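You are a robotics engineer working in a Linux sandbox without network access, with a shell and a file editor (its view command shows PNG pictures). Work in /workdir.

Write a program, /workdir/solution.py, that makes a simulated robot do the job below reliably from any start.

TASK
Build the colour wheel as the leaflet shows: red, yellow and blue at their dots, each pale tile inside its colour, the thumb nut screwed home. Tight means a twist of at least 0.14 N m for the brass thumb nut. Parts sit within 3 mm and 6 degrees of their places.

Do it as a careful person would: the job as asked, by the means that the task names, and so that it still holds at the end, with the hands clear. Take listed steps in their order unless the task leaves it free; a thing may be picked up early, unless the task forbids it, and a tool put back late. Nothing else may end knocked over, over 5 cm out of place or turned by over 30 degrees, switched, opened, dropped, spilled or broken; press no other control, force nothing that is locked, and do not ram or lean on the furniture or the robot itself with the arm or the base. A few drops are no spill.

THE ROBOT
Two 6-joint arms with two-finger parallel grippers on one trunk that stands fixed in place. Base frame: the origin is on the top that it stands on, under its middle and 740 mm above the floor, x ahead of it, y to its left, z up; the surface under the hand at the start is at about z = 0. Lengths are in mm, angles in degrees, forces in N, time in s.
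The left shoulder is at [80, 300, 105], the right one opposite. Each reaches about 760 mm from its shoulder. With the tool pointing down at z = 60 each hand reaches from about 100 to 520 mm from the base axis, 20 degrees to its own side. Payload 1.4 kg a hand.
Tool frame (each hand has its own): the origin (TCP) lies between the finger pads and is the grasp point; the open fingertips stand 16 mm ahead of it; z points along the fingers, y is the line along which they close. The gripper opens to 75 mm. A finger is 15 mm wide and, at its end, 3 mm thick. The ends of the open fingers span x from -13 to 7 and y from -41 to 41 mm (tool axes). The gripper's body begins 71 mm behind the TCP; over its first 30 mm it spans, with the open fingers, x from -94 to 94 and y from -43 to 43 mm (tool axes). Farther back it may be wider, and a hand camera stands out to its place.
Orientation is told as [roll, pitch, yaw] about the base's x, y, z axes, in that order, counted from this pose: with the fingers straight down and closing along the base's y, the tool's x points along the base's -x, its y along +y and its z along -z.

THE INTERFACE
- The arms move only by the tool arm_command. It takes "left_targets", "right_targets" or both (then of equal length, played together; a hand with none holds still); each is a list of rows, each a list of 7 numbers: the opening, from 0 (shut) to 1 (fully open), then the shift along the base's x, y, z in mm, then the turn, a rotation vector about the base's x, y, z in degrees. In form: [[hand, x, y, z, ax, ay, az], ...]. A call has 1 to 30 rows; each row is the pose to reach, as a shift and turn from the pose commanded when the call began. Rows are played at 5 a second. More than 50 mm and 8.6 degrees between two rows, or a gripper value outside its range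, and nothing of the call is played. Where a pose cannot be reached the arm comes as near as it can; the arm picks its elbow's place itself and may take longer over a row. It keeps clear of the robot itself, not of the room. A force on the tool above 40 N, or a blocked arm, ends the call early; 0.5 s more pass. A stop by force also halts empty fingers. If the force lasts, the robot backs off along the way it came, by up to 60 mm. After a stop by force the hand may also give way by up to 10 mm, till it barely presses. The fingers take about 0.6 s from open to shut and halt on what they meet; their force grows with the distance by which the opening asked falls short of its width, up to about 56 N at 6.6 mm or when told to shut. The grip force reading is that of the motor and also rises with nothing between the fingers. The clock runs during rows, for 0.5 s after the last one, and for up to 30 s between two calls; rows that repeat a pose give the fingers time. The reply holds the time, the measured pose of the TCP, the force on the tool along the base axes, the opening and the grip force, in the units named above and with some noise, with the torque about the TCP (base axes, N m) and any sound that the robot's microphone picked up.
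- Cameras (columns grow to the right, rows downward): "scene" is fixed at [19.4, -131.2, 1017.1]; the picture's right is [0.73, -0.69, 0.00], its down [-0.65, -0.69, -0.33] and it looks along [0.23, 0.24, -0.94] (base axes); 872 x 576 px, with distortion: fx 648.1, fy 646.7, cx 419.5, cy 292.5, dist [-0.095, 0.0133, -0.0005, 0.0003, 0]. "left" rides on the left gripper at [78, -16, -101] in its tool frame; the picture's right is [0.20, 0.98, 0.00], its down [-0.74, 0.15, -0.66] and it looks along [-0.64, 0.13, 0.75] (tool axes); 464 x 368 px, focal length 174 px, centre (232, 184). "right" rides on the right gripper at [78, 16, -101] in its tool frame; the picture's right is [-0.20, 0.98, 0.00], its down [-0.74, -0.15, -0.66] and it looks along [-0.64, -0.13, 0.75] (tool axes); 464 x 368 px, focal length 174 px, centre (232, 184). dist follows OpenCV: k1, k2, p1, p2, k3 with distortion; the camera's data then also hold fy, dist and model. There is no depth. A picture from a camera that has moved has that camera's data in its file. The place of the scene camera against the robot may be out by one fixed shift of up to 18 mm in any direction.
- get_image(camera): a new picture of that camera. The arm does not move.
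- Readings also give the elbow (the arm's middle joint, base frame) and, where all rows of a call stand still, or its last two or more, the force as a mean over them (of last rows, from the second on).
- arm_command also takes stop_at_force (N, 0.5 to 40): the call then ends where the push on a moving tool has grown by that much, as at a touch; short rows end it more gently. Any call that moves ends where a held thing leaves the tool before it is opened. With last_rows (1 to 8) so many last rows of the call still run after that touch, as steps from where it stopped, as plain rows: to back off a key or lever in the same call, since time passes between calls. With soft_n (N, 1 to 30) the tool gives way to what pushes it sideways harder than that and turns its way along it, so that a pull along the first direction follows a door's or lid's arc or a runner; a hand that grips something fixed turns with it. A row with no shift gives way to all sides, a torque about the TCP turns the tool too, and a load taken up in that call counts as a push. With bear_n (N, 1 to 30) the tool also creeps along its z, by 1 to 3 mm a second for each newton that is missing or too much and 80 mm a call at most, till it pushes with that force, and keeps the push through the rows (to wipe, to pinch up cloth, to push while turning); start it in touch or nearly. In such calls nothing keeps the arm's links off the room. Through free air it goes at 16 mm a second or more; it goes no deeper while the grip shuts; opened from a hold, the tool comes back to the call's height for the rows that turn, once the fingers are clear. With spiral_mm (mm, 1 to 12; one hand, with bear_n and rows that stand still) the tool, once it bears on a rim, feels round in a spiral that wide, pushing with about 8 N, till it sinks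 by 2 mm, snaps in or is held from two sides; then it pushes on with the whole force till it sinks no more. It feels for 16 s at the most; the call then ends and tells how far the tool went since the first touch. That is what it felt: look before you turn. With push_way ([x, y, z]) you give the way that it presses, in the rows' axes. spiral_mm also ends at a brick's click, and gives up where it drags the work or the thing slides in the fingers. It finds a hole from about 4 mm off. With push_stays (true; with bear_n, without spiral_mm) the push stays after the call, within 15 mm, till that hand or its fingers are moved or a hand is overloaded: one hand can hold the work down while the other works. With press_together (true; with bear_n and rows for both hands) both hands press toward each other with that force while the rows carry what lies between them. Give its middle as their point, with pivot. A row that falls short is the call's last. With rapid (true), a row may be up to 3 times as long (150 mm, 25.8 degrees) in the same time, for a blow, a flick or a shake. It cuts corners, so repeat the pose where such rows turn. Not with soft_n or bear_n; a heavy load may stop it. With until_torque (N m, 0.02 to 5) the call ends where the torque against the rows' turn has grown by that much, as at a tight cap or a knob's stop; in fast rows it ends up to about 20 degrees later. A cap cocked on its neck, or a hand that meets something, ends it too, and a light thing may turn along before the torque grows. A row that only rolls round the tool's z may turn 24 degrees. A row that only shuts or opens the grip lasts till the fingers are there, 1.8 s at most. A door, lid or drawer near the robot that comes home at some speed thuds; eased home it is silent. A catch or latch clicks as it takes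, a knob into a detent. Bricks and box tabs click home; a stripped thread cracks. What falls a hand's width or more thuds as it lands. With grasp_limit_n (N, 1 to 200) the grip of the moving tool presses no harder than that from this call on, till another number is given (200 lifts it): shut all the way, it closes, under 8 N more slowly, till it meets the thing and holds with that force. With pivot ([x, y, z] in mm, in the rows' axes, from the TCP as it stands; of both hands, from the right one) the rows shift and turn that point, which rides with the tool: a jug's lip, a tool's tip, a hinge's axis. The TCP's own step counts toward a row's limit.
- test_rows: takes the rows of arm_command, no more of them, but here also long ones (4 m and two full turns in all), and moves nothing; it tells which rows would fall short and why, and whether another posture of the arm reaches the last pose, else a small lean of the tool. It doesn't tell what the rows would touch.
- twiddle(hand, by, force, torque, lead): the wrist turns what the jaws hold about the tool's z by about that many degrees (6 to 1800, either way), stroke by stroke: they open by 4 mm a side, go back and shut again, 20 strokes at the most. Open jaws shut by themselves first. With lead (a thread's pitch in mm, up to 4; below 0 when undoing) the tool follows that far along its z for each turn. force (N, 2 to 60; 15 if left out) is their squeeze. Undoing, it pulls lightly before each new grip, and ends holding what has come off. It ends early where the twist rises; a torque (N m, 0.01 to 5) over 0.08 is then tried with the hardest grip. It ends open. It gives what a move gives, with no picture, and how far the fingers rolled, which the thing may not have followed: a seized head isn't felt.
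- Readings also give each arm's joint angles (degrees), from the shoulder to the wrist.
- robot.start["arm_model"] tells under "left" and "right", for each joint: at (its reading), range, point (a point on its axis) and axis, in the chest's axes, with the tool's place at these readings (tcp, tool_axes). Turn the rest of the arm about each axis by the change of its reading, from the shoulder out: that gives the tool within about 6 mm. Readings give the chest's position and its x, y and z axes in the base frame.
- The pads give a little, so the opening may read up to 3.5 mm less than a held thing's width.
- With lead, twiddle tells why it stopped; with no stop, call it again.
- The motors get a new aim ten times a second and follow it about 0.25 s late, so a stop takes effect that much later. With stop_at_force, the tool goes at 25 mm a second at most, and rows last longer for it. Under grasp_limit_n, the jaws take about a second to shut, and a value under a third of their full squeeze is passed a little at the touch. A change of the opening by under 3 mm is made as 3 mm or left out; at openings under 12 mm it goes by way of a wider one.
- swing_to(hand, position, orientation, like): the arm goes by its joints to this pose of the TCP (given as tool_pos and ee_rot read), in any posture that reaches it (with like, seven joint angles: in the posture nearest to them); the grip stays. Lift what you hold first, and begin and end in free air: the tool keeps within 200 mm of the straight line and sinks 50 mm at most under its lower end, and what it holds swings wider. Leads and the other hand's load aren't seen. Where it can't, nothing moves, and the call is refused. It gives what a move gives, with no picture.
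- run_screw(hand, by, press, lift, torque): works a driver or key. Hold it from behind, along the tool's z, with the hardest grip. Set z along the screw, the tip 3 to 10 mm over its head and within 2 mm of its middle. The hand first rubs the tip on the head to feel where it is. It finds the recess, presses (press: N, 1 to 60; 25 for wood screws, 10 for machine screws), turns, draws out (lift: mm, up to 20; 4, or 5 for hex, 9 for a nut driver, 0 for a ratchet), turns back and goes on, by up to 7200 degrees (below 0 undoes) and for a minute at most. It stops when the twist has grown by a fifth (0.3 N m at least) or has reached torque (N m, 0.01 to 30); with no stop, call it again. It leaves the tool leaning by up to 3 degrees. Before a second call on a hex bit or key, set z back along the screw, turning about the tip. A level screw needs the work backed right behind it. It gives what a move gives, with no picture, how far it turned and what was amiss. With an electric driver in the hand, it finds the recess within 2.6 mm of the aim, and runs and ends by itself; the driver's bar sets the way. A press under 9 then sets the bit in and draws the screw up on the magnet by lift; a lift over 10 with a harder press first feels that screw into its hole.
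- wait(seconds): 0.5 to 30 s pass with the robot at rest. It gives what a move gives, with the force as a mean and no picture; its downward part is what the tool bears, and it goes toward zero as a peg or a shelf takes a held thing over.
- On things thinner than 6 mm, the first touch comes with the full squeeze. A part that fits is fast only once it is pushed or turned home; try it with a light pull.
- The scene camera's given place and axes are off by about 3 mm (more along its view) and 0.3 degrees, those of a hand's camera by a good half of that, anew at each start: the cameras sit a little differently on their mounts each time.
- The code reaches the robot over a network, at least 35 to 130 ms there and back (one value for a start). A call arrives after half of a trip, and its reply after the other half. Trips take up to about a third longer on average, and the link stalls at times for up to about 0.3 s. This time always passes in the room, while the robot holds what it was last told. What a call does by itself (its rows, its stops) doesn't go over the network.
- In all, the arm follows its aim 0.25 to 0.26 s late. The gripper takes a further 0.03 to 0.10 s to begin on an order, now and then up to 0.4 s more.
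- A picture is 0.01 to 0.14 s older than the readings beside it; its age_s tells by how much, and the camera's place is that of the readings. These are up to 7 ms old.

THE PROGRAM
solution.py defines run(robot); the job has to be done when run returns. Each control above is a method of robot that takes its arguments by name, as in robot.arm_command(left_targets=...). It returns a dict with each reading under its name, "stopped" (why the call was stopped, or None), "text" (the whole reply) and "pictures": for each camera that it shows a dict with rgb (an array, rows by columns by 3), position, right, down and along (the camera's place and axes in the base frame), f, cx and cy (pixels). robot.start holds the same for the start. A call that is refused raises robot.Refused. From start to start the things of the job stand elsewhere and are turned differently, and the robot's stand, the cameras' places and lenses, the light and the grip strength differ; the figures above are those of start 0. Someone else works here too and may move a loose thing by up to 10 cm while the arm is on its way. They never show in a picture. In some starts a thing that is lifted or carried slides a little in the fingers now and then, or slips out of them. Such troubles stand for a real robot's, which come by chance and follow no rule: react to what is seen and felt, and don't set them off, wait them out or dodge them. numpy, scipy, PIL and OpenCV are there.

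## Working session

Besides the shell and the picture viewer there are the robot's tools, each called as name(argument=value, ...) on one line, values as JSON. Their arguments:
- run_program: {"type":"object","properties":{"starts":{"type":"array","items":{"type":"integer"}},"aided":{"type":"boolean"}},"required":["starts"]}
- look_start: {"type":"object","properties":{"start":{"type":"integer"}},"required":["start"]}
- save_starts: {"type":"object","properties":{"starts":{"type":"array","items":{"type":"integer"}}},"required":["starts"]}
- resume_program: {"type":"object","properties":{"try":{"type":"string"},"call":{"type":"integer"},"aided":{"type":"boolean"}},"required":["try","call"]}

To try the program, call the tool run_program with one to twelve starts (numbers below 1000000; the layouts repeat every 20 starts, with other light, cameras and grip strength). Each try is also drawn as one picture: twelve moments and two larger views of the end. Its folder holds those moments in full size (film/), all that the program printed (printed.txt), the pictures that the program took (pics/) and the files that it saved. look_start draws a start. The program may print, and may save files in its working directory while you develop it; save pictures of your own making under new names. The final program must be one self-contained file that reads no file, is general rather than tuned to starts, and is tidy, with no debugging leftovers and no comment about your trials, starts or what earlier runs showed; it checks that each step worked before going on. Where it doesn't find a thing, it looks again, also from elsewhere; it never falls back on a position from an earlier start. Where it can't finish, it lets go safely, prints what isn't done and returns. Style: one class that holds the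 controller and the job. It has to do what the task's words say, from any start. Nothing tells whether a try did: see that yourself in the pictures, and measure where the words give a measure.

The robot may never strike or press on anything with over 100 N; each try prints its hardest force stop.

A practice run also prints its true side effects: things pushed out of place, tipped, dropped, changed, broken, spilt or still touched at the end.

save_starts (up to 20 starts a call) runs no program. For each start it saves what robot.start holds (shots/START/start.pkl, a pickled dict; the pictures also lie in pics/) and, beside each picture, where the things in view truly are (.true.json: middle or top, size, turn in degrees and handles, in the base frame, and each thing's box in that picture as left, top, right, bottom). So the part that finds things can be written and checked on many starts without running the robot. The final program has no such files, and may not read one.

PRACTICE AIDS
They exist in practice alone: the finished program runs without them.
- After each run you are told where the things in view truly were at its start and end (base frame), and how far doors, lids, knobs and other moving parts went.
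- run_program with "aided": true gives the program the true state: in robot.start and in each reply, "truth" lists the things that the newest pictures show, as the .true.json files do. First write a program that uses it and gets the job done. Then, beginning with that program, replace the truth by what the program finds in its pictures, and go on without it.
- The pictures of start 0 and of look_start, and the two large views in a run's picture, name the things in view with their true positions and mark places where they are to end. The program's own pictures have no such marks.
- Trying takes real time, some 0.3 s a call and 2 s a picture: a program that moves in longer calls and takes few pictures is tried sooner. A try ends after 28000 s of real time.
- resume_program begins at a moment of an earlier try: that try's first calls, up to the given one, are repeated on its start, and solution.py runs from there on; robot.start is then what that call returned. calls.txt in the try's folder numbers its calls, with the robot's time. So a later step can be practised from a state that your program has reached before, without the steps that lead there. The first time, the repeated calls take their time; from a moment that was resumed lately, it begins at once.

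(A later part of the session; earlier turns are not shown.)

```bash
cd /workdir && sed -n 1,400p src/c_job.py
```

```text
# ----------------------------------------------------------------------------------------- the parts

def list_parts():
    """The parts in the leaflet's order, each with its colour and its seat in the board's frame."""
    def part(name, shape, tint, seat):
        return SimpleNamespace(name=name, shape=shape, tint=tint, seat=seat, seen=None, near=np.array([330, 0]),
                               placed=False)

    parts = [part(f"{kind} {name} tile", shape, tints[k],
                  level_pose(0, 0, POCKET_Z - LATTICE_Z, angle * DEG) @ pose_of((shape.seat_radius, 0, 0)))
             for k, (kind, shape) in enumerate((("large", LARGE), ("pale", SMALL)))
             for name, (angle, *tints) in COLOURS.items()]
    z = 0.0
    for name, shape, tint in (("spacer", SPACER, (29, 0.48)), ("pointer", POINTER, None),
                              ("thumb nut", NUT, (41, 0.79))):
        parts.append(part(name, shape, tint, level_pose(0, 0, z, POINTER_YAW)))
        z += shape.top
    return parts


def colour_misfit(part, colour):
    """How far a hue, saturation and brightness are from a part's; up to about 16 it may be that part."""
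    hue, saturation, value = colour
    if part.tint is None:
        return (max(0, value - 0.3) / 0.06) ** 2
    spread = 16 if 90 < part.tint[0] < 320 else 8
    return (wrap(hue - part.tint[0], 360) / spread) ** 2 + ((saturation - part.tint[1]) / 0.09) ** 2


def tipped(out, up, tilt, twist):
    return pose_of((out, 0, up), (0, -tilt * DEG, twist * DEG))


def entry_of(part):
    """The pose, in the frame of its seat, in which a part is lined up."""
    if part.shape.hole:
        return pose_of((0, 0, POST_Z - LATTICE_Z - part.seat[2, 3] + 6))
    return tipped(*TIPPING[0][:4])


def grasp_of(shape, yaw, lean):
    """The tool's pose in a part's frame; a leaning hand keeps its fingertips at the same height."""
    return upright(0, 0, shape.grip_z + TIP * (np.cos(lean) - 1) + 5 * np.sin(lean), yaw, lean)


class ColourWheel:
    """The controller of both arms, and the job."""

    def __init__(self, robot):
        self.robot, self.reply = robot, robot.start
        self.arms = [describe_arm(robot.start, side) for side in ("left", "right")]
        self.parts = list_parts()
        self.held = None                        # the part in hand
        self.taken, self.grip = None, None      # its pose in the tool's frame when it was taken, and now
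        self.homes = []                         # where the parts lay at first
        self.tight = False

    # ---------------------------------------------------------------------------------------- moving

    def call(self, control, arm, **arguments):
        self.reply = getattr(self.robot, control)(**arguments)
        read = np.radians(self.reply[arm.side + "_joint angles"])[JOINTS]
        arm.joints = solve(arm, read_tool(self.reply, arm.side), read)
        self.log('call', control, arm, arguments)  #DEV

    def width(self, arm):
        return self.reply[arm.side + "_width"]

    def tool(self, arm):
        return true_tool(arm, arm.joints)

    def play(self, arm, path, **options):
        """Send an arm along these joint readings, about one row for each. False if it was stopped."""
        poses = [arm.aim]
        for pose in (forward(arm, joints)[0] for joints in path if joints is not None):
            last = poses[-1]
            shift, turn = pose[:3, 3] - last[:3, 3], turn_of(pose @ inverse(last))
            steps = int(max(np.linalg.norm(shift) / 48, np.linalg.norm(turn) / (8.3 * DEG))) + 1
            poses += [moved(last, shift * k / steps, turn * k / steps) for k in range(1, steps + 1)]
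        poses.pop(0)
        while poses:
            rows = []
            while poses and len(rows) < 30:
                turn = turn_of(poses[0] @ inverse(arm.aim)) / DEG
                if np.linalg.norm(turn) > 165:
                    break
                last = poses.pop(0)
                rows.append(np.r_[arm.opening / OPEN, last[:3, 3] - arm.aim[:3, 3], turn].tolist())
            self.call("arm_command", arm, **{arm.side + "_targets": rows}, **options)
            arm.aim = last
            if self.reply["stopped"]:
                arm.aim = read_tool(self.reply, arm.side)
                return False
        return True

    def ease_along(self, arm, legs, fade=10):
        """Short moves, each a pose, the push there and a number of rows, with a dither against sticking."""
        path = [solve(arm, arm.aim, arm.joints)]
        for pose, force, rows in legs:
            goal = joints_pushing(arm, pose, np.array(force, float))
            if goal is None:
                return False
            path += list(np.linspace(path[-1], goal, rows + 1)[1:])
        path = path[1:] + path[-1:] * fade
        done = self.play(arm, [joints + DITHER * (-1) ** k * min(1, (len(path) - 1 - k) / fade)
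                               for k, joints in enumerate(path)])
        self.note('ease miss', np.r_[self.tool(arm)[:3, 3] - pose[:3, 3], turn_of(self.tool(arm) @ inverse(pose)) / DEG], 'F', self.reply[arm.side + '_force'])  #DEV
        return done

    def ease_to(self, arm, tool):
        """A short move through free air, from which the arm's lag is learnt."""
        distance = np.linalg.norm(tool[:3, 3] - self.tool(arm)[:3, 3])
        if self.ease_along(arm, [(tool, (0, 0, 0), int(distance / 7) + 1)]):
            read = read_tool(self.reply, arm.side)
            lag = read[:3, 3] - arm.aim[:3, 3]
            arm.aim = moved(arm.aim, np.where(abs(lag) > 4, 0.8, [0.5, 0.5, 0.2]) * lag,
                            0.4 * turn_of(read @ inverse(arm.aim)))

    def touch_down(self, arm, tool):
        """Lower the hand till it rests lightly on something that is expected at this pose."""
        for beyond in (7, 12):
            self.ease_along(arm, [(moved(tool, (0, 0, -beyond)), (0, 0, 0), 5)], 6)
            if self.tool(arm)[2, 3] > tool[2, 3] - beyond + 5:
                return True
        return False

    def vertical(self, arm, start, z, pace=20.0):
        """Joint readings that take the tool from a pose straight up or down to a height."""
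        heights = np.linspace(start[2, 3], z, int(abs(z - start[2, 3]) / pace) + 2)[1:]
        return [joints_leaning(arm, at_height(start, height)) for height in heights]

    def cruising_height(self, arm, tool):
        """The TCP height at which the hand and its load pass over the knobs and, near it, over the post."""
        below, span = (self.held.shape.grip_z, max(50, self.held.shape.span)) if self.held else (16, 50)
        near = np.clip((span + 80 - gap(tool, arm.board)) / 50, 0, 1) if arm.board is not None else 1
        return below + 54 + 36 * near

    def travel(self, arm, goal):
        """Up, across and down to a tool pose. False if the arm didn't get there."""
        if arm.parked:
            for other in self.arms:
                if not other.parked:
                    self.park(other)
        arm.parked = False
        here = self.tool(arm)
        above = [at_height(pose, max(pose[2, 3], self.cruising_height(arm, pose))) for pose in (here, goal)]
        first, last = (joints_leaning(arm, pose) for pose in above)
        if first is None or last is None:
            return False
        path = self.vertical(arm, here, above[0][2, 3]) + [first]
        steps = int(max(gap(here, goal) / 32, abs(last - first).max() / (7 * DEG))) + 2
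        for share in np.linspace(0, 1, steps + 1)[1:]:
            pose = true_tool(arm, first + (last - first) * share)
            pose[0, 3] = min(pose[0, 3], max(here[0, 3], goal[0, 3]) + 5)
            z = (1 - share) * above[0][2, 3] + share * above[1][2, 3]
            path.append(joints_leaning(arm, at_height(pose, max(z, self.cruising_height(arm, pose)))))
        path += [last] + self.vertical(arm, above[1], goal[2, 3])
        self.play(arm, path + path[-1:])
        return np.linalg.norm(self.tool(arm)[:3, 3] - goal[:3, 3]) < 16

    def rise(self, arm, by, pace=10.0):
        here = self.tool(arm)
        path = self.vertical(arm, here, here[2, 3] + by, pace)
        self.play(arm, path + path[-1:])

    def set_jaws(self, arm, opening, **options):
        arm.opening = opening
        self.call("arm_command", arm, **{arm.side + "_targets": [[opening / OPEN, 0, 0, 0, 0, 0, 0]] * 2}, **options)

    def park(self, arm):
        """Move a hand out of the other one's way."""
        arm.parked = False
        self.travel(arm, upright(330, arm.sign * 450, 120, arm.sign * 0.4))
        arm.parked = True

    # --------------------------------------------------------------------------------------- looking

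    def look(self, arm):
        picture = self.robot.get_image(camera=arm.side)["pictures"][arm.side]
        arm.joints = solve(arm, read_camera(picture) @ inverse(arm.mount), arm.joints)
        tool = self.tool(arm)
        view = make_view(picture, tool @ true_mount(arm), tool, self.width(arm) + 1, arm.white)
        self.log('view', arm, picture, view)  #DEV
        return view

    def fit_board(self, view, pose, spread):
        """Refine the board's pose on the edges that its tiles leave in sight."""
        view = SimpleNamespace(**{**vars(view), "hidden": view.hidden.copy()})
        for part in self.parts:
            if part.placed:
                hide(view, part.shape, pose @ part.seat @ pose_of((0, 0, 4)), 1)
        sigma = (10, 10, 4 * spread, spread, spread, 10)
        fit = fit_edges(view, None, levelled(pose, LATTICE_Z), sigma, (6, 4, 2.5, 1.5, 1.5))
        self.note('board', fit.share, fit.count, fit.pose[:3, 3], turn_of(fit.pose) / DEG)  #DEV
        self.log('fit', None, fit)  #DEV
        return fit.pose if fit.share > 0.6 and fit.count > 70 else None

    def find_board(self, arm, view, spread=0.5):
        """Bring the board's pose up to date from a picture; spread is how far (degrees) the hand may lean."""
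        pose = self.fit_board(view, arm.board, spread)
        if pose is None:
            self.note('BOARD LOST')  #DEV
            fit = spot_board(view, self.tool(arm)[:3, 3], [np.zeros(2)])
            pose = None if fit is None else self.fit_board(view, fit.pose, spread)
            if pose is None:
                return False
            change = levelled(pose, LATTICE_Z) @ inverse(levelled(arm.board, LATTICE_Z))
            for other in self.arms:
                other.board = None if other.board is None else change @ other.board
        arm.board = pose
        return True

    def seek_board(self, arm):
        """Look for the board from several sides."""
        self.note('SEEK BOARD')  #DEV
        for turn, lean in ((0, 0), (50, 0), (-50, 0), (0, 15), (0, -15)):
            self.travel(arm, self.viewpoint(arm, arm.board, turn * DEG, lean * DEG, 145))
            if self.find_board(arm, self.look(arm), 1.0):
                return
        raise RuntimeError("the board can't be found")

    def viewpoint(self, arm, target, turn, lean, z=125):
        """A tool pose that looks at a target, turned by so much from the arm's own heading."""
        yaw = bearing(arm, target) + turn
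        place = target[:2, 3] - (40 + 200 * lean) * np.array([np.cos(yaw), np.sin(yaw)])
        base = arm.points[0, :2]
        radius = np.linalg.norm(place - base)
        return upright(*(base + (place - base) * np.clip(radius, 210, 390) / radius), z, yaw, lean)

    def fit_errors(self, arm, sightings, touched=False):
        """Choose the arm's errors so that all sightings show one level board. Gives the worst misfit."""
        spread = np.r_[np.array([0.6, 0.6, 0.6, 4, 3, 2]) * DEG, [2] * 3, [0.15 * DEG] * 3]
        noise = np.array([0.8, 0.8, 0.5, 0.1 * DEG, 0.1 * DEG, 0.2 * DEG])

        def boards(errors):
            return [true_tool(arm, joints, errors) @ true_mount(arm, errors) @ seen for joints, seen in sightings]

        def misfits(values):
            errors, board = values[:15], inverse(level_pose(*values[15:17], LATTICE_Z, values[17]))
            tip = carry(inverse(true_mount(arm, errors) @ sightings[-1][1]), np.array([0, 0, TIP]))
            at_home = true_tool(arm, arm.at, errors)[:3, 3] - arm.home[:3, 3]
            return np.concatenate([offset_of(board @ pose) / noise for pose in boards(errors)]
                                  + [[touched * tip[2] / 0.2], errors[:12] / spread, at_home / (3, 3, 12)])

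        last = boards(arm.errors)[-1]
        result = least_squares(misfits, np.r_[arm.errors, last[:2, 3], yaw_of(last)], x_scale="jac")
        arm.errors = result.x[:15]
        arm.board = boards(arm.errors)[-1]
        self.note('calib', arm.side, arm.errors[:6] / DEG, arm.errors[6:9], arm.errors[12:], 'worst', abs(result.fun[:-15]).max(), 'board', arm.board[:3, 3], yaw_of(arm.board) / DEG)  #DEV
        return abs(result.fun[:-15]).max()

    def calibrate(self, arm):
        """Learn an arm's errors and its camera's colour cast from several views of the board."""
        tilts = [np.array([a, b]) * DEG for a in (-4, 0, 4) for b in (-4, 0, 4)]
        for x, y in ((310, 100), (260, 40), (330, 180), (240, 140)):
            self.travel(arm, upright(x, arm.sign * y, 140, -arm.sign * 0.4))
            view = self.look(arm)
            fit = spot_board(view, self.tool(arm)[:3, 3], tilts)
            if fit is None:
                continue
            sightings, whites = [(arm.joints, inverse(view.pose) @ fit.pose)], [rim_colours(view, fit.pose)]
            worst = self.fit_errors(arm, sightings)
            for turn, lean, z in ((75, 0, 125), (0, -12, 110), (-75, 0, 125), (0, 18, 125)):
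                self.travel(arm, self.viewpoint(arm, arm.board, turn * DEG, lean * DEG, z))
                view = self.look(arm)
                if self.find_board(arm, view, 3 / len(sightings)):
                    sightings.append((arm.joints, inverse(view.pose) @ arm.board))
                    whites.append(rim_colours(view, arm.board))
                    worst = self.fit_errors(arm, sightings)
            arm.white = white_of(np.vstack(whites))
            self.note('white', arm.white)  #DEV
            if len(sightings) >= 4 and worst < 5 and self.touch_rim(arm):
                sightings.append((arm.joints, inverse(self.tool(arm) @ true_mount(arm)) @ arm.board))
                worst = self.fit_errors(arm, sightings, True)
                self.rise(arm, 30)
                if worst < 5:
                    return
        raise RuntimeError("the board can't be found")

    def touch_rim(self, arm):
        """Rest the shut fingertips on the board's rim and look at the board from there."""
        heading = bearing(arm, arm.board)
        x, y = arm.board[:2, 3] - DOT_RADIUS * np.array([np.cos(heading), np.sin(heading)])
        tool = upright(x, y, LATTICE_Z + TIP, heading)
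        arm.opening = 0
        self.travel(arm, moved(tool, (0, 0, 20)))
        self.ease_to(arm, moved(tool, (0, 0, 9)))
        done = self.touch_down(arm, tool) and self.find_board(arm, self.look(arm))
        self.note('rim', done, (inverse(arm.board) @ self.tool(arm))[:3, 3])  #DEV
        return done

    def recognise(self, arm, view):
        """Add the loose things in a picture to those seen before, and share them all out among the parts."""
        loose = [part for part in self.parts if not part.placed]
        centre = carry(self.tool(arm), np.array([-10.0, 0, 0]))
        fits = [part.seen for part in loose if part.seen]
        for shape in (LARGE, SMALL, SPACER, POINTER, NUT):
            alike = [part for part in loose if part.shape is shape]
            fits += [fit for fit in (spot_parts(view, shape, TRAY_Z, centre, 140, 12) if alike else [])
                     if fit.worth > (0.5 if shape is NUT else 0.62) and gap(fit.pose, arm.board) > BOARD_RADIUS
                     and min(colour_misfit(part, fit.colour) for part in alike) < 16]
        things = []
        for fit in sorted(fits, key=lambda fit: -fit.worth):
            if all(gap(fit.pose, other.pose) > 22 for other in things):
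                things.append(fit)
        costs = np.full((len(loose), len(things)), 30.0)
        for k, part in enumerate(loose):
            before = part.seen  #DEV
            part.seen = None
            part.before = before  #DEV
            for n, fit in enumerate(things):
                if fit.shape is part.shape and colour_misfit(part, fit.colour) < 16:
                    costs[k, n] = colour_misfit(part, fit.colour) + 20 * (1 - fit.worth)
        for k, n in zip(*linear_sum_assignment(costs)):
            if costs[k, n] < 30:
                loose[k].seen = things[n]
                if loose[k].before is not things[n]: self.log('fit', things[n].shape, things[n]); self.note('  saw', loose[k].name, things[n].worth, things[n].pose[:3, 3], yaw_of(things[n].pose) / DEG, things[n].colour, colour_misfit(loose[k], things[n].colour))  #DEV
        for part in loose: part.before = None  #DEV

    def survey(self, arm):
        """Look over the tray on this arm's side of the board."""
        middle = arm.board[1, 3] + arm.sign * 265
        arm.opening = OPEN
        for x, y, lean in ((380, -50, 0), (250, -50, -12), (250, 50, -12), (380, 50, 0)):
            self.travel(arm, upright(x, middle + arm.sign * y, 90, 0, lean * DEG))
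            self.recognise(arm, self.look(arm))

    def search(self, part):
        """Look for a part all over the table, first near where it was last."""
        self.note('SEARCH', part.name)  #DEV
        places = [np.array([x, y]) for x in (200, 310, 420) for y in range(-480, 481, 120)]
        for x, y in sorted(places, key=lambda place: np.linalg.norm(place - part.near)):
            arm = self.arms[int(y < 0)]
            arm.opening = OPEN
            self.travel(arm, self.viewpoint(arm, level_pose(x + 20, y, 0, 0), 0, -8 * DEG, 90))
            self.recognise(arm, self.look(arm))
            if part.seen:
                return
        raise RuntimeError(f"the {part.name} can't be found")

    # -------------------------------------------------------------------------------------- planning

    def strain(self, arm, tool):
        """How awkward a tool pose is: near a joint's limit, the arm's base, the mast or the leaflet."""
        corners = carry(tool, BODY)
        if (np.linalg.norm(corners[:, :2] - arm.points[0, :2], axis=1).min() < 85
                or np.linalg.norm(corners[:, :2], axis=1).min() < 60):
            return np.inf
        room = leeway(arm, joints_for(arm, tool))
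        overhang = (corners[:, 0] - 0.55 * corners[:, 2]).max() - np.sort(np.array(self.homes)[:, 0])[-2] - 35
        return (7 * DEG / room) ** 2 + max(0, overhang) / 5 if room > 3.5 * DEG else np.inf

    def grasps(self, shape):
        """Ways to hold a part, each with a cost, the upright ones first."""
        yaws = np.arange(-180, 180, 15)
        if shape is SMALL:
            yaws = yaws[abs(yaws) < 110]
        if shape is POINTER:
            yaws = [0, 180]
        return [(grasp_of(shape, yaw * DEG, lean * DEG), (lean / 11) ** 2)
                for lean in (0, 10, 20, 30) for yaw in yaws]

    def best_move(self, part, source, targets, entry, upright_only=False):
        """The cheapest (cost, arm, grasp, target) that takes a part from a pose to one of an arm's targets."""
        best = (np.inf, None, None, None)
        for arm in self.arms:
            for grasp, cost in self.grasps(part.shape):
                if cost >= best[0] or (cost and upright_only):
                    break
                cost += self.strain(arm, moved(source @ grasp, (0, 0, 20)))
                for target in targets(arm):
                    total = cost
                    for pose in (target @ entry, target):
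                        total += self.strain(arm, pose @ grasp) / 2 if total < best[0] else 0
                    if total < best[0]:
                        best = (total, arm, grasp, target)
        return best

    def alike_poses(self, shape, pose):
        """The poses in which a part looks the same."""
        return [pose @ level_pose(0, 0, 0, yaw) for yaw in np.arange(0, 2 * np.pi - 1e-6, shape.period or np.pi / 6)]

    def free_spot(self, part):
        """The roomiest place on the table between the mast and the board."""
        board = self.arms[0].board[:2, 3]
        others = self.homes + [other.seen.pose[:2, 3] for other in self.parts
                               if other.seen and other is not part and not other.placed]

        def room(place):
            return min(np.linalg.norm(place) - 60, np.linalg.norm(place - board) - BOARD_RADIUS,
                       np.linalg.norm(others - place, axis=1).min() - 70, 75) + place[0] / 50

        return max((np.array([x, y]) for x in range(110, 250, 10) for y in range(-100, 101, 10)), key=room)

    def plan(self, part):
        """The arm, grasp and target for a part's next move, and whether that only sets it down on the way."""
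        def direct(source):
            return self.best_move(part, source, lambda arm: self.alike_poses(part.shape, arm.board @ part.seat),
```

```bash
cd /workdir && sed -n 400,760p src/c_job.py
```

```text
            return self.best_move(part, source, lambda arm: self.alike_poses(part.shape, arm.board @ part.seat),
                                  entry_of(part), part.shape is NUT)

        cost, *move = direct(part.seen.pose)
        relay = False
        if cost > 4:
            x, y = self.free_spot(part)
            for yaw in np.arange(0, part.shape.period or 1e-3, np.pi / 6):
                stops = self.alike_poses(part.shape, level_pose(x, y, 0, yaw))
                onward = direct(stops[0])[0] + 3.5
                if onward < cost:
                    first, *way = self.best_move(part, part.seen.pose, lambda arm: stops, pose_of((0, 0, 15)))
                    if first + onward < cost:
                        cost, move, relay = first + onward, way, True
        if cost == np.inf:
            raise RuntimeError(f"the {part.name} is out of reach")
        self.note('PLAN', part.name, move[0].side, 'cost', cost, 'yaw', yaw_of(move[1] @ DOWN) / DEG, 'lean', tilt_of(move[1]) / DEG, 'relay', relay)  #DEV
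        return (*move, relay)

    # -------------------------------------------------------------------------------------- handling

    def refit(self, view, part):
        """Bring a lying part's pose up to date if it is still about where it was."""
        fit = fit_edges(view, part.shape, part.seen.pose, (8, 8, 1.5, 0.7, 0.7, 8), (6, 4, 2.5, 1.5, 1.5))
        colour = colour_of(view, part.shape, fit.pose)
        self.note('refit', fit.share, fit.count, offset_of(inverse(part.seen.pose) @ fit.pose)[:3], 'z', fit.pose[2, 3], colour, colour_misfit(part, colour))  #DEV
        self.log('fit', part.shape, fit)  #DEV
        if fit.share < (0.5 if part.shape is NUT else 0.62) or fit.count < 30 or colour_misfit(part, colour) > 25:
            return False
        part.seen.pose = levelled(fit.pose, fit.pose[2, 3])
        return True

    def pick(self, arm, part, grasp):
        """Take a part from where it lies. False if it has to be tried anew."""
        shape = part.shape
        arm.opening, part.near = 2 * shape.radius + 11, part.seen.pose[:2, 3]
        self.travel(arm, moved(part.seen.pose @ grasp, (0, 0, 32)))
        view = self.look(arm)
        if not self.refit(view, part):
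            self.note('MOVED', part.name)  #DEV
            part.seen = None
            self.recognise(arm, view)
            return False
        for _ in range(3):
            self.ease_to(arm, moved(part.seen.pose @ grasp, (0, 0, 8)))
            if not self.refit(self.look(arm), part):
                self.note('MOVED low', part.name)  #DEV
                self.rise(arm, 30)
                return False
            if gap(self.tool(arm), part.seen.pose @ grasp) < 2.5:
                break
        lying = part.seen.pose.copy()
        resting = moved(grasp, (0, 0, TIP - shape.grip_z if shape.hole else 0))
        touched = self.touch_down(arm, lying @ resting)
        lying[2, 3] = self.tool(arm)[2, 3] - resting[2, 3]
        if shape.hole:
            self.ease_to(arm, lying @ grasp)
        self.set_jaws(arm, 0, grasp_limit_n=200)
        self.held, self.taken = part, inverse(self.tool(arm)) @ lying
        self.note('shut', self.width(arm), 'touched', touched, 'z', lying[2, 3], 'seen', part.seen.pose[2, 3], 'off', (grasp @ self.taken)[:3, 3])  #DEV
        self.taken[1, 3] = 0
        self.grip = self.taken
        if self.holding(arm):
            self.rise(arm, 30)
            if self.check_grip(arm, self.look(arm)):
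                return True
        self.let_go(arm)
        return False

    def holding(self, arm):
        return abs(self.width(arm) + 1.5 - 2 * self.held.shape.radius) < 4

    def let_go(self, arm):
        """Open the jaws a little and draw them up."""
        part, pose = self.held, self.tool(arm) @ self.grip
        part.near, part.seen.pose = pose[:2, 3], levelled(pose, min(TRAY_Z, pose[2, 3]))
        if not self.holding(arm):
            self.note('LOST', part.name, self.width(arm), pose[:3, 3])  #DEV
            part.seen = None
        self.held = None
        self.set_jaws(arm, 2 * part.shape.radius + 11)
        self.rise(arm, 30)

    def check_grip(self, arm, view):
        """Measure how the held part sits in the fingers, and hide it in the view. False if it's gone."""
        shape, tool = self.held.shape, self.tool(arm)
        if not self.holding(arm):
            return False
        fit = max((fit_edges(view, shape, tool @ pose_of((shift, 0, 0)) @ self.grip, (3, 0.5, 0.3, 0.4, 0.4, 6),
                             prior=tool @ self.taken, axes=tool) for shift in (0, -2.5, 2.5)), key=share_of)
        loose = max((fit_edges(view, shape, tool @ pose_of((0, 0, dz)) @ self.grip, (2, 0.5, 5, 1, 8, 6), (6, 4, 2.5, 1.5, 1.5), tool @ self.taken, tool) for dz in (0, 5)), key=share_of)  #DEV
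        self.log('fit', shape, fit)  #DEV
        self.note('grip', fit.share, fit.count, 'change', offset_of(inverse(tool @ self.taken) @ fit.pose) / [1, 1, 1, DEG, DEG, DEG], 'at', (inverse(tool) @ fit.pose)[:3, 3], 'loose', loose.share, (inverse(tool) @ loose.pose)[:3, 3], turn_of(inverse(tool) @ loose.pose @ inverse(self.taken)) / DEG, 'true', self.truth(self.held, fit.pose))  #DEV
        self.grip = inverse(tool) @ fit.pose
        hide(view, shape, fit.pose, 3)
        return True

    def hand_for(self, pose):
        """The tool pose that holds the part in this pose."""
        return pose @ inverse(self.grip)

    def held_offset(self, arm, pose):
        """How far the held part is from a pose, in that pose's axes."""
        return offset_of(inverse(pose) @ self.tool(arm) @ self.grip)

    def set_down(self, arm, target):
        self.travel(arm, self.hand_for(moved(target, (0, 0, 15))))
        if self.holding(arm):
            self.touch_down(arm, self.hand_for(target))
        self.let_go(arm)

    def put_back(self, arm):
        """Set the held part down where it was taken or, if the board is there, on the table."""
        part = self.held
        if self.holding(arm):
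            self.note('PUT BACK', part.name)  #DEV
            target = levelled(part.seen.pose, part.seen.pose[2, 3])
            if gap(target, arm.board) < BOARD_RADIUS + 25:
                spot = self.free_spot(part)
                target = min((level_pose(*spot, 0, yaw * DEG) for yaw in range(0, 360, 15)),
                             key=lambda pose: self.strain(arm, self.hand_for(pose)))
            self.set_down(arm, target)
        else:
            self.let_go(arm)

    def line_up(self, arm, entry):
        """Hold the part at a pose in the board's frame, going by pictures that show both. False if that fails."""
        for _ in range(8):
            goal = self.hand_for(arm.board @ entry)
            far = gap(goal, self.tool(arm)) > 15
            if leeway(arm, joints_for(arm, goal)) < 2 * DEG:
                return False
            if far:
                self.travel(arm, moved(goal, (0, 0, 8)))
            else:
                self.ease_to(arm, goal)
            view = self.look(arm)
            if not self.check_grip(arm, view):
                return False
            if not self.find_board(arm, view):
                self.seek_board(arm)
                continue
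            miss = self.held_offset(arm, arm.board @ entry)
            self.note('lineup', miss / [1, 1, 1, DEG, DEG, DEG])  #DEV
            if not far and np.hypot(*miss[:2]) < 1.8:
                break
        return gap(self.tool(arm) @ self.grip, arm.board @ entry) < 4

    def tip_in(self, arm, seat):
        """Dip a tile's inner edge into its pocket, slide it against the inner wall and lay it flat."""
        self.ease_along(arm, [(self.hand_for(seat @ tipped(*place)), seat[:3, :3] @ (-inward, 0, -down), rows)
                              for *place, inward, down, rows in TIPPING[1:]], 6)
        self.note('TIPPED', self.held.name, self.held_offset(arm, seat) / [1, 1, 1, DEG, DEG, DEG])  #DEV
        return self.held_offset(arm, seat)[2] < 2.5

    def slip_on(self, arm, seat):
        """Feel a part onto the post in a small spiral and lower it."""
        top = entry_of(self.held)[2, 3] - 6
        legs = [(self.hand_for(seat @ pose_of((0, 0, top))), (0, 0, -0.8), 5)]
        legs += [(self.hand_for(seat @ pose_of((*(ray * radius), top))), (0, 0, -0.8), 2)
                 for ray, radius in zip(fan(0, 3 * np.pi, 7), np.linspace(1.5, 3.5, 7))]
        legs += [(self.hand_for(seat @ pose_of((0, 0, top - 10))), (0, 0, 0), 5)]
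        self.ease_along(arm, legs, 6)
        self.note('SLIPPED', self.held.name, top, self.held_offset(arm, seat) / [1, 1, 1, DEG, DEG, DEG])  #DEV
        sunk = top - self.held_offset(arm, seat)[2]
        if self.held.shape is NUT or sunk < 4:
            return self.held.shape is NUT and sunk > 3.2
        self.ease_along(arm, [(self.hand_for(seat @ pose_of((0, 0, top / 3))), (0, 0, 0), 6),
                              (self.hand_for(seat), (0, 0, -2.5), 6)], 6)
        self.note('LOWERED', self.held.name, self.held_offset(arm, seat) / [1, 1, 1, DEG, DEG, DEG])  #DEV
        return self.held_offset(arm, seat)[2] < 3

    def insert(self, arm, target):
        """Bring the held part to its seat and leave it there; failing that, put it back."""
        part = self.held
        seat = inverse(arm.board) @ target
        for _ in range(3):
            if not self.line_up(arm, seat @ entry_of(part)):
                break
            if (self.slip_on if part.shape.hole else self.tip_in)(arm, arm.board @ seat) and self.holding(arm):
                self.let_go(arm)
                part.placed, part.seen = True, None
                view = self.look(arm)
                if self.find_board(arm, view): self.seated(view, arm.board, part)  #DEV
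                return
            self.rise(arm, entry_of(part)[2, 3] - self.held_offset(arm, arm.board @ seat)[2], 4)
        self.put_back(arm)

    def seated(self, view, board, part):
        seat = board @ part.seat
        tight = fit_edges(view, part.shape, seat, (1, 1, 0.3, 0.3, 0.3, 1.5), (2.5, 1.5, 1.5))
        loose = fit_edges(view, part.shape, seat, (3, 3, 4, 5, 5, 5))
        colour = colour_of(view, part.shape, tight.pose)
        self.log('fit', part.shape, tight)  #DEV
        self.note('seated', part.name, tight.share, tight.count, offset_of(inverse(seat) @ tight.pose) / [1, 1, 1, DEG, DEG, DEG], 'loose', loose.share, offset_of(inverse(seat) @ loose.pose) / [1, 1, 1, DEG, DEG, DEG], colour_misfit(part, colour))  #DEV

    # -------------------------------------------------------------------------------------- screwing

    def nut_hand(self, arm, yaw, height):
        """The tool pose that grips the nut when that stands so high above its seat."""
        return upright(*arm.board[:2, 3], LATTICE_Z + self.parts[-1].seat[2, 3] + height + NUT.grip_z + 3, yaw)

    def longest_stroke(self, arm):
        """The longest run of clockwise yaws, up to a good half turn, through which an arm can turn the nut."""
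        runs = [[]]
        for yaw in bearing(arm, arm.board) + np.arange(119, -120, -7) * DEG:
            free = all(self.strain(arm, self.nut_hand(arm, yaw, height)) < 6 for height in (0, 10))
            runs.append(runs[-1] + [yaw] if free else [])
        return max(runs, key=len)[-29:]

    def nut_height(self, arm):
        """How high the nut stands above its seat, or None if it isn't seen on the post."""
        view = self.look(arm)
        if not self.find_board(arm, view):
            return None
        seat = levelled(arm.board, arm.board[2, 3]) @ self.parts[-1].seat
        fit = max((fit_edges(view, NUT, moved(seat, (0, 0, z)), (0.3, 0.3, 3, 0.3, 0.3, 1), (2.5, 1.5, 1.5))
                   for z in range(0, 13, 2)), key=share_of)
        self.log('fit', NUT, fit)  #DEV
        self.note('NUT seen', fit.share, fit.count, (inverse(seat) @ fit.pose)[:3, 3])  #DEV
        return fit.pose[2, 3] - seat[2, 3] if fit.share > 0.5 else None

    def swing_round_nut(self, arm, yaw, height):
        """Bring the open fingers round the nut at this yaw."""
        goal, here = self.nut_hand(arm, yaw, height), self.tool(arm)
        arm.opening = 2 * NUT.radius + 12
        if gap(goal, here) > 5 or here[2, 3] > goal[2, 3] + 12:
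            self.travel(arm, moved(goal, (0, 0, 20)))
            self.find_board(arm, self.look(arm))
        else:
            heading = bearing(arm, arm.board)
            start = heading + wrap(yaw_of(here @ DOWN) - heading)
            yaws = np.linspace(start, yaw, int(abs(yaw - start) / (7.5 * DEG)) + 2)
            self.play(arm, [joints_leaning(arm, self.nut_hand(arm, step, height)) for step in yaws])
        self.ease_to(arm, self.nut_hand(arm, yaw, height))

    def turn_nut(self, arm, yaws, height, push):
        """Turn the gripped nut through these yaws while bearing down on it. Gives the twist that is read."""
        path = [joints_pushing(arm, self.nut_hand(arm, yaw, height), np.array([0, 0, -push])) for yaw in yaws]
        self.play(arm, path + path[-1:] * 2)
        self.note('nut turned', yaw_of(self.tool(arm) @ DOWN) / DEG, self.width(arm), self.reply[arm.side + '_force'], self.reply[arm.side + '_ft_torque'], (inverse(self.nut_hand(arm, yaws[-1], height)) @ self.tool(arm))[:3, 3])  #DEV
        return self.reply[arm.side + "_ft_torque"][2]

    def tighten(self, arm, stroke, height, twists):
        """One stroke in small steps, pressing the board down so that it stays put. True if the nut got tight.

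        The twists read so far are nearly all the wrist's own friction, so only what exceeds their median counts.
        """
        self.set_jaws(arm, 0, grasp_limit_n=45)
        self.turn_nut(arm, stroke[:1], height, 5)
        tight = False
        for yaw in np.arange(stroke[0], stroke[-1], -3.5 * DEG):
            twists.append(self.turn_nut(arm, [yaw], height, 10))
            beyond = np.array(twists[-8:]) - np.median(twists)
            tight = beyond[-1] > TIGHT + 0.12 or (beyond > TIGHT + 0.04).sum() > 2
            if tight or self.reply["stopped"] or self.width(arm) < 2 * NUT.radius - 4:
                break
        hand = self.tool(arm)
        self.play(arm, [joints_pushing(arm, hand, np.array([0, 0, -push])) for push in (8, 6, 4, 2, 0, 0)])
        self.note('NUT tight', tight, beyond, np.median(twists))  #DEV
        return tight

    def screw_home(self):
        """Run the nut down in long, light strokes, and tighten it when it is near the pointer."""
        arm, stroke = max(((arm, self.longest_stroke(arm)) for arm in self.arms), key=lambda pair: len(pair[1]))
        self.note('NUT stroke', arm.side, len(stroke))  #DEV
        if len(stroke) < 5:
            raise RuntimeError("the thumb nut is out of reach")
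        drop = PITCH * (stroke[0] - stroke[-1]) / (2 * np.pi)
        height, expected, twists, tight = 8.0, 10.0, [], False
        while expected > -8:
            self.swing_round_nut(arm, stroke[0], height)
            seen = self.nut_height(arm)
            if seen is None:
                raise RuntimeError("the thumb nut isn't on the post")
            height, expected = seen, expected - drop
            if min(height, expected) > drop + 0.7:
                self.set_jaws(arm, 0, grasp_limit_n=15)
                twists.append(self.turn_nut(arm, stroke, height, 1.5))
            else:
                self.checkpoint('tighten')  #DEV
                tight = self.tighten(arm, stroke, height, twists)
            self.set_jaws(arm, 2 * NUT.radius + 12)
            if tight:
                break
        self.rise(arm, 25)
        seen = self.nut_height(arm)
        self.tight = tight and seen is not None and seen < 1.8

    # --------------------------------------------------------------------------------------- the job

    def install(self, part):
        for _ in range(10):
            if not part.seen:
                self.search(part)
            arm, grasp, target, relay = self.plan(part)
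            if self.pick(arm, part, grasp):
                (self.set_down if relay else self.insert)(arm, target)
            if part.placed:
                return
        raise RuntimeError(f"the {part.name} doesn't go into its place")

    def build(self):
        for arm in self.arms:
            self.calibrate(arm)
            self.survey(arm)
        for part in self.parts:
            if not part.seen:
                self.search(part)
        self.homes = [part.seen.pose[:2, 3] for part in self.parts if part.seen]
        self.assemble()

    def assemble(self):
        for part in self.parts:
            if part.placed: continue  #DEV
            self.checkpoint('before ' + part.name)  #DEV
            self.install(part)
        self.checkpoint('nut on')  #DEV
        self.screw_home()
        arm = [arm for arm in self.arms if not arm.parked][0]
        for turn in (40, -40):
            self.travel(arm, self.viewpoint(arm, arm.board, turn * DEG, 0, 125))
            view = self.look(arm)
            if self.find_board(arm, view):
                for part in self.parts:
                    self.seated(view, arm.board, part)

    def finish(self):
        """Put down what is still in hand, clear the hands away and tell what is left undone."""
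        for arm in self.arms:
            if not arm.parked:
                if self.held:
                    self.put_back(arm)
                self.park(arm)
        undone = [f"the {part.name} isn't in its place" for part in self.parts if not part.placed]
        undone += [] if self.tight else ["the thumb nut isn't tight"]
        print("Not done: " + "; ".join(undone) if undone else "The colour wheel is built and its nut is tight.")

    def work(self):
        try:
            self.build()
        except (RuntimeError, self.robot.Refused) as trouble:
            print("Stopped:", trouble)
            self.note('FAIL', trouble)  #DEV
        self.finish()


def run(robot):
    ColourWheel(robot).work()
```

View /workdir/start0/pics/000_scene.png

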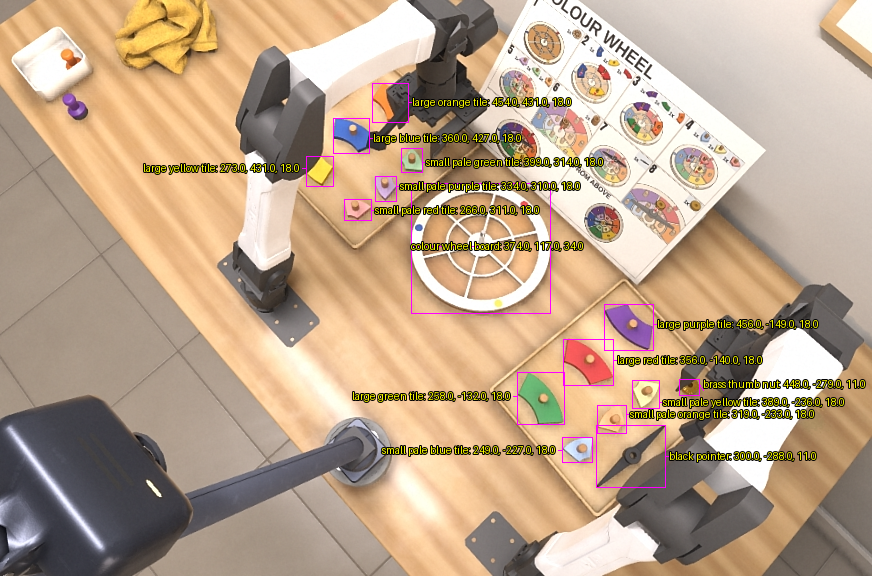

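```bash
cd /workdir && cat tplan.py && cat sm.py && cat ov.py && cat cd.py && cat cd2.py && ls runs | tail -30
```

```text
import sys,time
from tp import layout
exec(open('solution.py').read())
import os; os.chdir('tmp')
for s in map(int,sys.argv[1:]):
    os.chdir('..'); st,th=layout(s); os.chdir('tmp'); job=Dev(SimpleNamespace(start=st)); job.out=open('/dev/null','w')
    b=th['colour wheel board']
    for a in job.arms: a.board=level_pose(*b['centre'][:2],22,(b['yaw']+90)*DEG)
    for p in job.parts:
        t=th[{'spacer':'wooden spacer','pointer':'black pointer','thumb nut':'brass thumb nut'}.get(p.name,p.name.replace('pale','small pale'))]
        p.pose=level_pose(*t['centre'][:2],4,(t['yaw']+(90 if p.shape is not POINTER else 90))*DEG)
    job.homes=[p.pose[:2,3] for p in job.parts]; out=[]; t0=time.time()
    for p in job.parts:
        o=''
        for k in range(3):
            try: arm,g,t,relay=job.plan(p)
            except RuntimeError: o+='XX'; break
            o+=arm.side[0]+'%d'%round(tilt_of(g)/DEG)
            if not relay: break
            p.pose=t
        p.placed=True; out.append('%6s'%o)
    print('%2d'%s,*out,job.free_spot(p),'%.0fs'%(time.time()-t0))
"""sm.py run-prefix : summary of the logs"""
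import sys,glob,re,numpy as np
for d in sorted(glob.glob(f'runs/{sys.argv[1]}*')):
    L=open(d+'/notes.txt').read().splitlines()
    nums=lambda l:[float(x) for x in re.findall(r'-?\d+\.\d+',l[l.index('['):])]
    T=[(l,nums(l)) for l in L if 'TIPPED' in l]
    print('==',d,L[-1][:40],'tips',len(T),'z',' '.join('%.1f'%n[2] for l,n in T))
    for l,n in T:
        if n[2]>2: print('  ',l[:130])
    for l in L:
        if re.search(r'SLIPPED|LOWERED|SEARCH|LOST|STOPPED|relay True|TEXT|NUT tight|SLID|FAIL|Error|MOVED|PUT BACK|SEEK',l): print('  ',l[:170])
    sh=lambda k:[float(l.split(k+' ')[1].split()[0]) for l in L if ' '+k+' ' in l and re.search(r'p\d+ '+k+' ',l)]
    print('   min shares: refit %.2f grip %.2f board %.2f'%tuple(min(sh(k)+[1]) for k in('refit','grip','board')),'lineups',sum('lineup' in l for l in L),'plans',sum('PLAN' in l for l in L),'board count',min([int(l.split('board ')[1].split()[1]) for l in L if re.search(r'p\d+ board ',l)]+[999]))
"""ov.py run pic... : overlay the logged fits, enlarged"""
import sys,pickle,glob
exec(open('src/a_head.py').read()+open('src/b_arm.py').read())
np.set_printoptions(precision=2,suppress=True,linewidth=190)
def load(run):
    ev=pickle.load(open(f'runs/{run}/log.pkl','rb'))[0]
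    files=sorted(f for f in glob.glob(f'runs/{run}/pics/*.png') if not f.split('/')[-1].startswith('000_'))
    V={}
    for e in ev:
        if e[0]=='view': V[e[1]]=SimpleNamespace(n=e[1],side=e[2],cam=e[3],pose=e[4],tool=e[5],width=e[6],joints=e[7],fits=[],file=files[len(V)])
        if e[0]=='fit' and e[1] in V: V[e[1]].fits.append(e[2:])
    return V
def rgb(v): return cv2.imread(v.file)[...,::-1].copy()
def view_of(v): return make_view(dict(v.cam,rgb=rgb(v)),v.pose,v.tool,v.width+1,v.cam.get('white',np.ones(3)))
def draw(v,fits=None,box=(120,70,350,240),s=3,mark=True):
    view=view_of(v); im=cv2.resize(rgb(v),None,fx=s,fy=s,interpolation=cv2.INTER_CUBIC)
    for f in (v.fits if fits is None else fits) if mark else []:
        P=part_edges(globals()[f[0]],carry(inverse(f[1]),v.pose[:3,3]))[0] if f[0] else BOARD_EDGES[0]
        u=project(view,carry(f[1],P)); u=u[sample(view.hidden,u,1)==0]
        for p in (u+.5)*s-.5: cv2.circle(im,tuple(np.round(p*8).astype(int)),9,(0,255,255) if f[0] else (255,0,255),-1,cv2.LINE_AA,3)
    im=im[box[1]*s:box[3]*s,box[0]*s:box[2]*s].copy(); cv2.putText(im,str(v.n),(5,22),0,.8,(255,0,0),2); return im
def sheet(ims,cols=2,name='tmp/a.png'):
    ims=ims+[ims[0]*0]*(-len(ims)%cols)
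    cv2.imwrite(name,np.vstack([np.hstack(ims[k:k+cols]) for k in range(0,len(ims),cols)])[...,::-1])
if __name__=='__main__':
    V=load(sys.argv[1]); full='-f' in sys.argv; raw='-r' in sys.argv
    N=[int(a) for a in sys.argv[2:] if a[0]!='-']
    sheet([draw(V[n],box=(0,0,464,270),s=1,mark=not raw) if full else draw(V[n],mark=not raw) for n in N],3 if full else 2)
"""collect labelled (view, pose) pairs of all parts"""
import re
exec(open('ov.py').read().split("if __name__")[0])
SH={'large':'LARGE','pale':'SMALL','spacer':'SPACER','pointer':'POINTER','thumb':'NUT'}
out=[]
for d in sorted(sum((glob.glob('runs/'+p+'*') for p in sys.argv[1:]),[])):
    run=d[5:]; V=load(run); name=None; first={}; survey=set(); white={}
    for l in open(d+'/notes.txt'):
        m=re.match(r' *[\d.]+ c\d+ p(\d+) +(\w+)',l)
        if not m: continue
        n,k=int(m.group(1)),m.group(2)
        if k=='PLAN': name=re.search(r'PLAN (.*) (left|right) cost',l).group(1)
        if k=='white': survey|=set(range(n+2,n+6))
        if k in('refit','grip'):
            f=[f for f in V[n].fits if f[0]][0]
            if f[2]>.62:
                out.append((run,n,name,k,f[1],f[2]))
                first.setdefault(name,f[1])
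    for n in sorted(survey):
        v=V[n]; view=view_of(v); c=carry(v.tool,np.array([-10.,0,0]))
        for s in set(SH.values()):
            for f in spot_parts(view,globals()[s],TRAY_Z,c,140,12):
                nm=[k for k,p in first.items() if SH[k.split()[0]]==s and gap(p,f.pose)<12]
                out.append((run,n,nm[0] if nm else '?'+s,'survey',f.pose,f.worth))
    print(run,len(out),flush=True)
pickle.dump(out,open('tmp/cd.pkl','wb'))
exec(open('ov.py').read().split("if __name__")[0]); exec(open('src/c_job.py').read().split('class ColourWheel')[0])
data=pickle.load(open('tmp/cd.pkl','rb')); parts={p.name:p for p in list_parts()}
Vs={}; rows=[]; crops=[]
last=None
for run,n,name,kind,pose,w in data:
    if run not in Vs: Vs[run]=load(run)
    v=Vs[run][n]
    if last!=(run,n): view=view_of(v); last=(run,n)
    shape=parts[name].shape if name[0]!='?' else globals()[name[1:]]
    xy = shape.points - shape.normals * (1.0 if shape is POINTER else 3.0) if shape.plate else shape.normals * (shape.radius + shape.hole) / 2
    u=project(view,carry(pose,raised(xy,shape.face))); ok=sample(view.hidden,u,1)==0
    if not ok.any(): continue
    S=sample(view.image,u[ok])
    c=np.round(project(view,carry(pose,np.array([[0,0,10.]])))[0]).astype(int)
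    crop=cv2.getRectSubPix(rgb(v),(70,70),(float(c[0]),float(c[1]))) if name.startswith('pale') and abs(c).max()<460 else None
    rows.append(dict(run=run,n=n,name=name,kind=kind,w=w,S=S,white=view.white,crop=crop,pos=pose[:3,3],side=v.side))
pickle.dump(rows,open('tmp/cd2.pkl','wb'))
005_start2
005_start5
006_start0
006_start1
006_start9
007_start0
007_start1
007_start13
007_start9
008_start0
008_start1
008_start13
008_start2
008_start3
008_start9
009_start1
010_start1
011_start1
012_start24
012_start25
012_start27
012_start28
012_start30
012_start31
012_start32
012_start34
012_start35
012_start36
012_start38
012_start39
```

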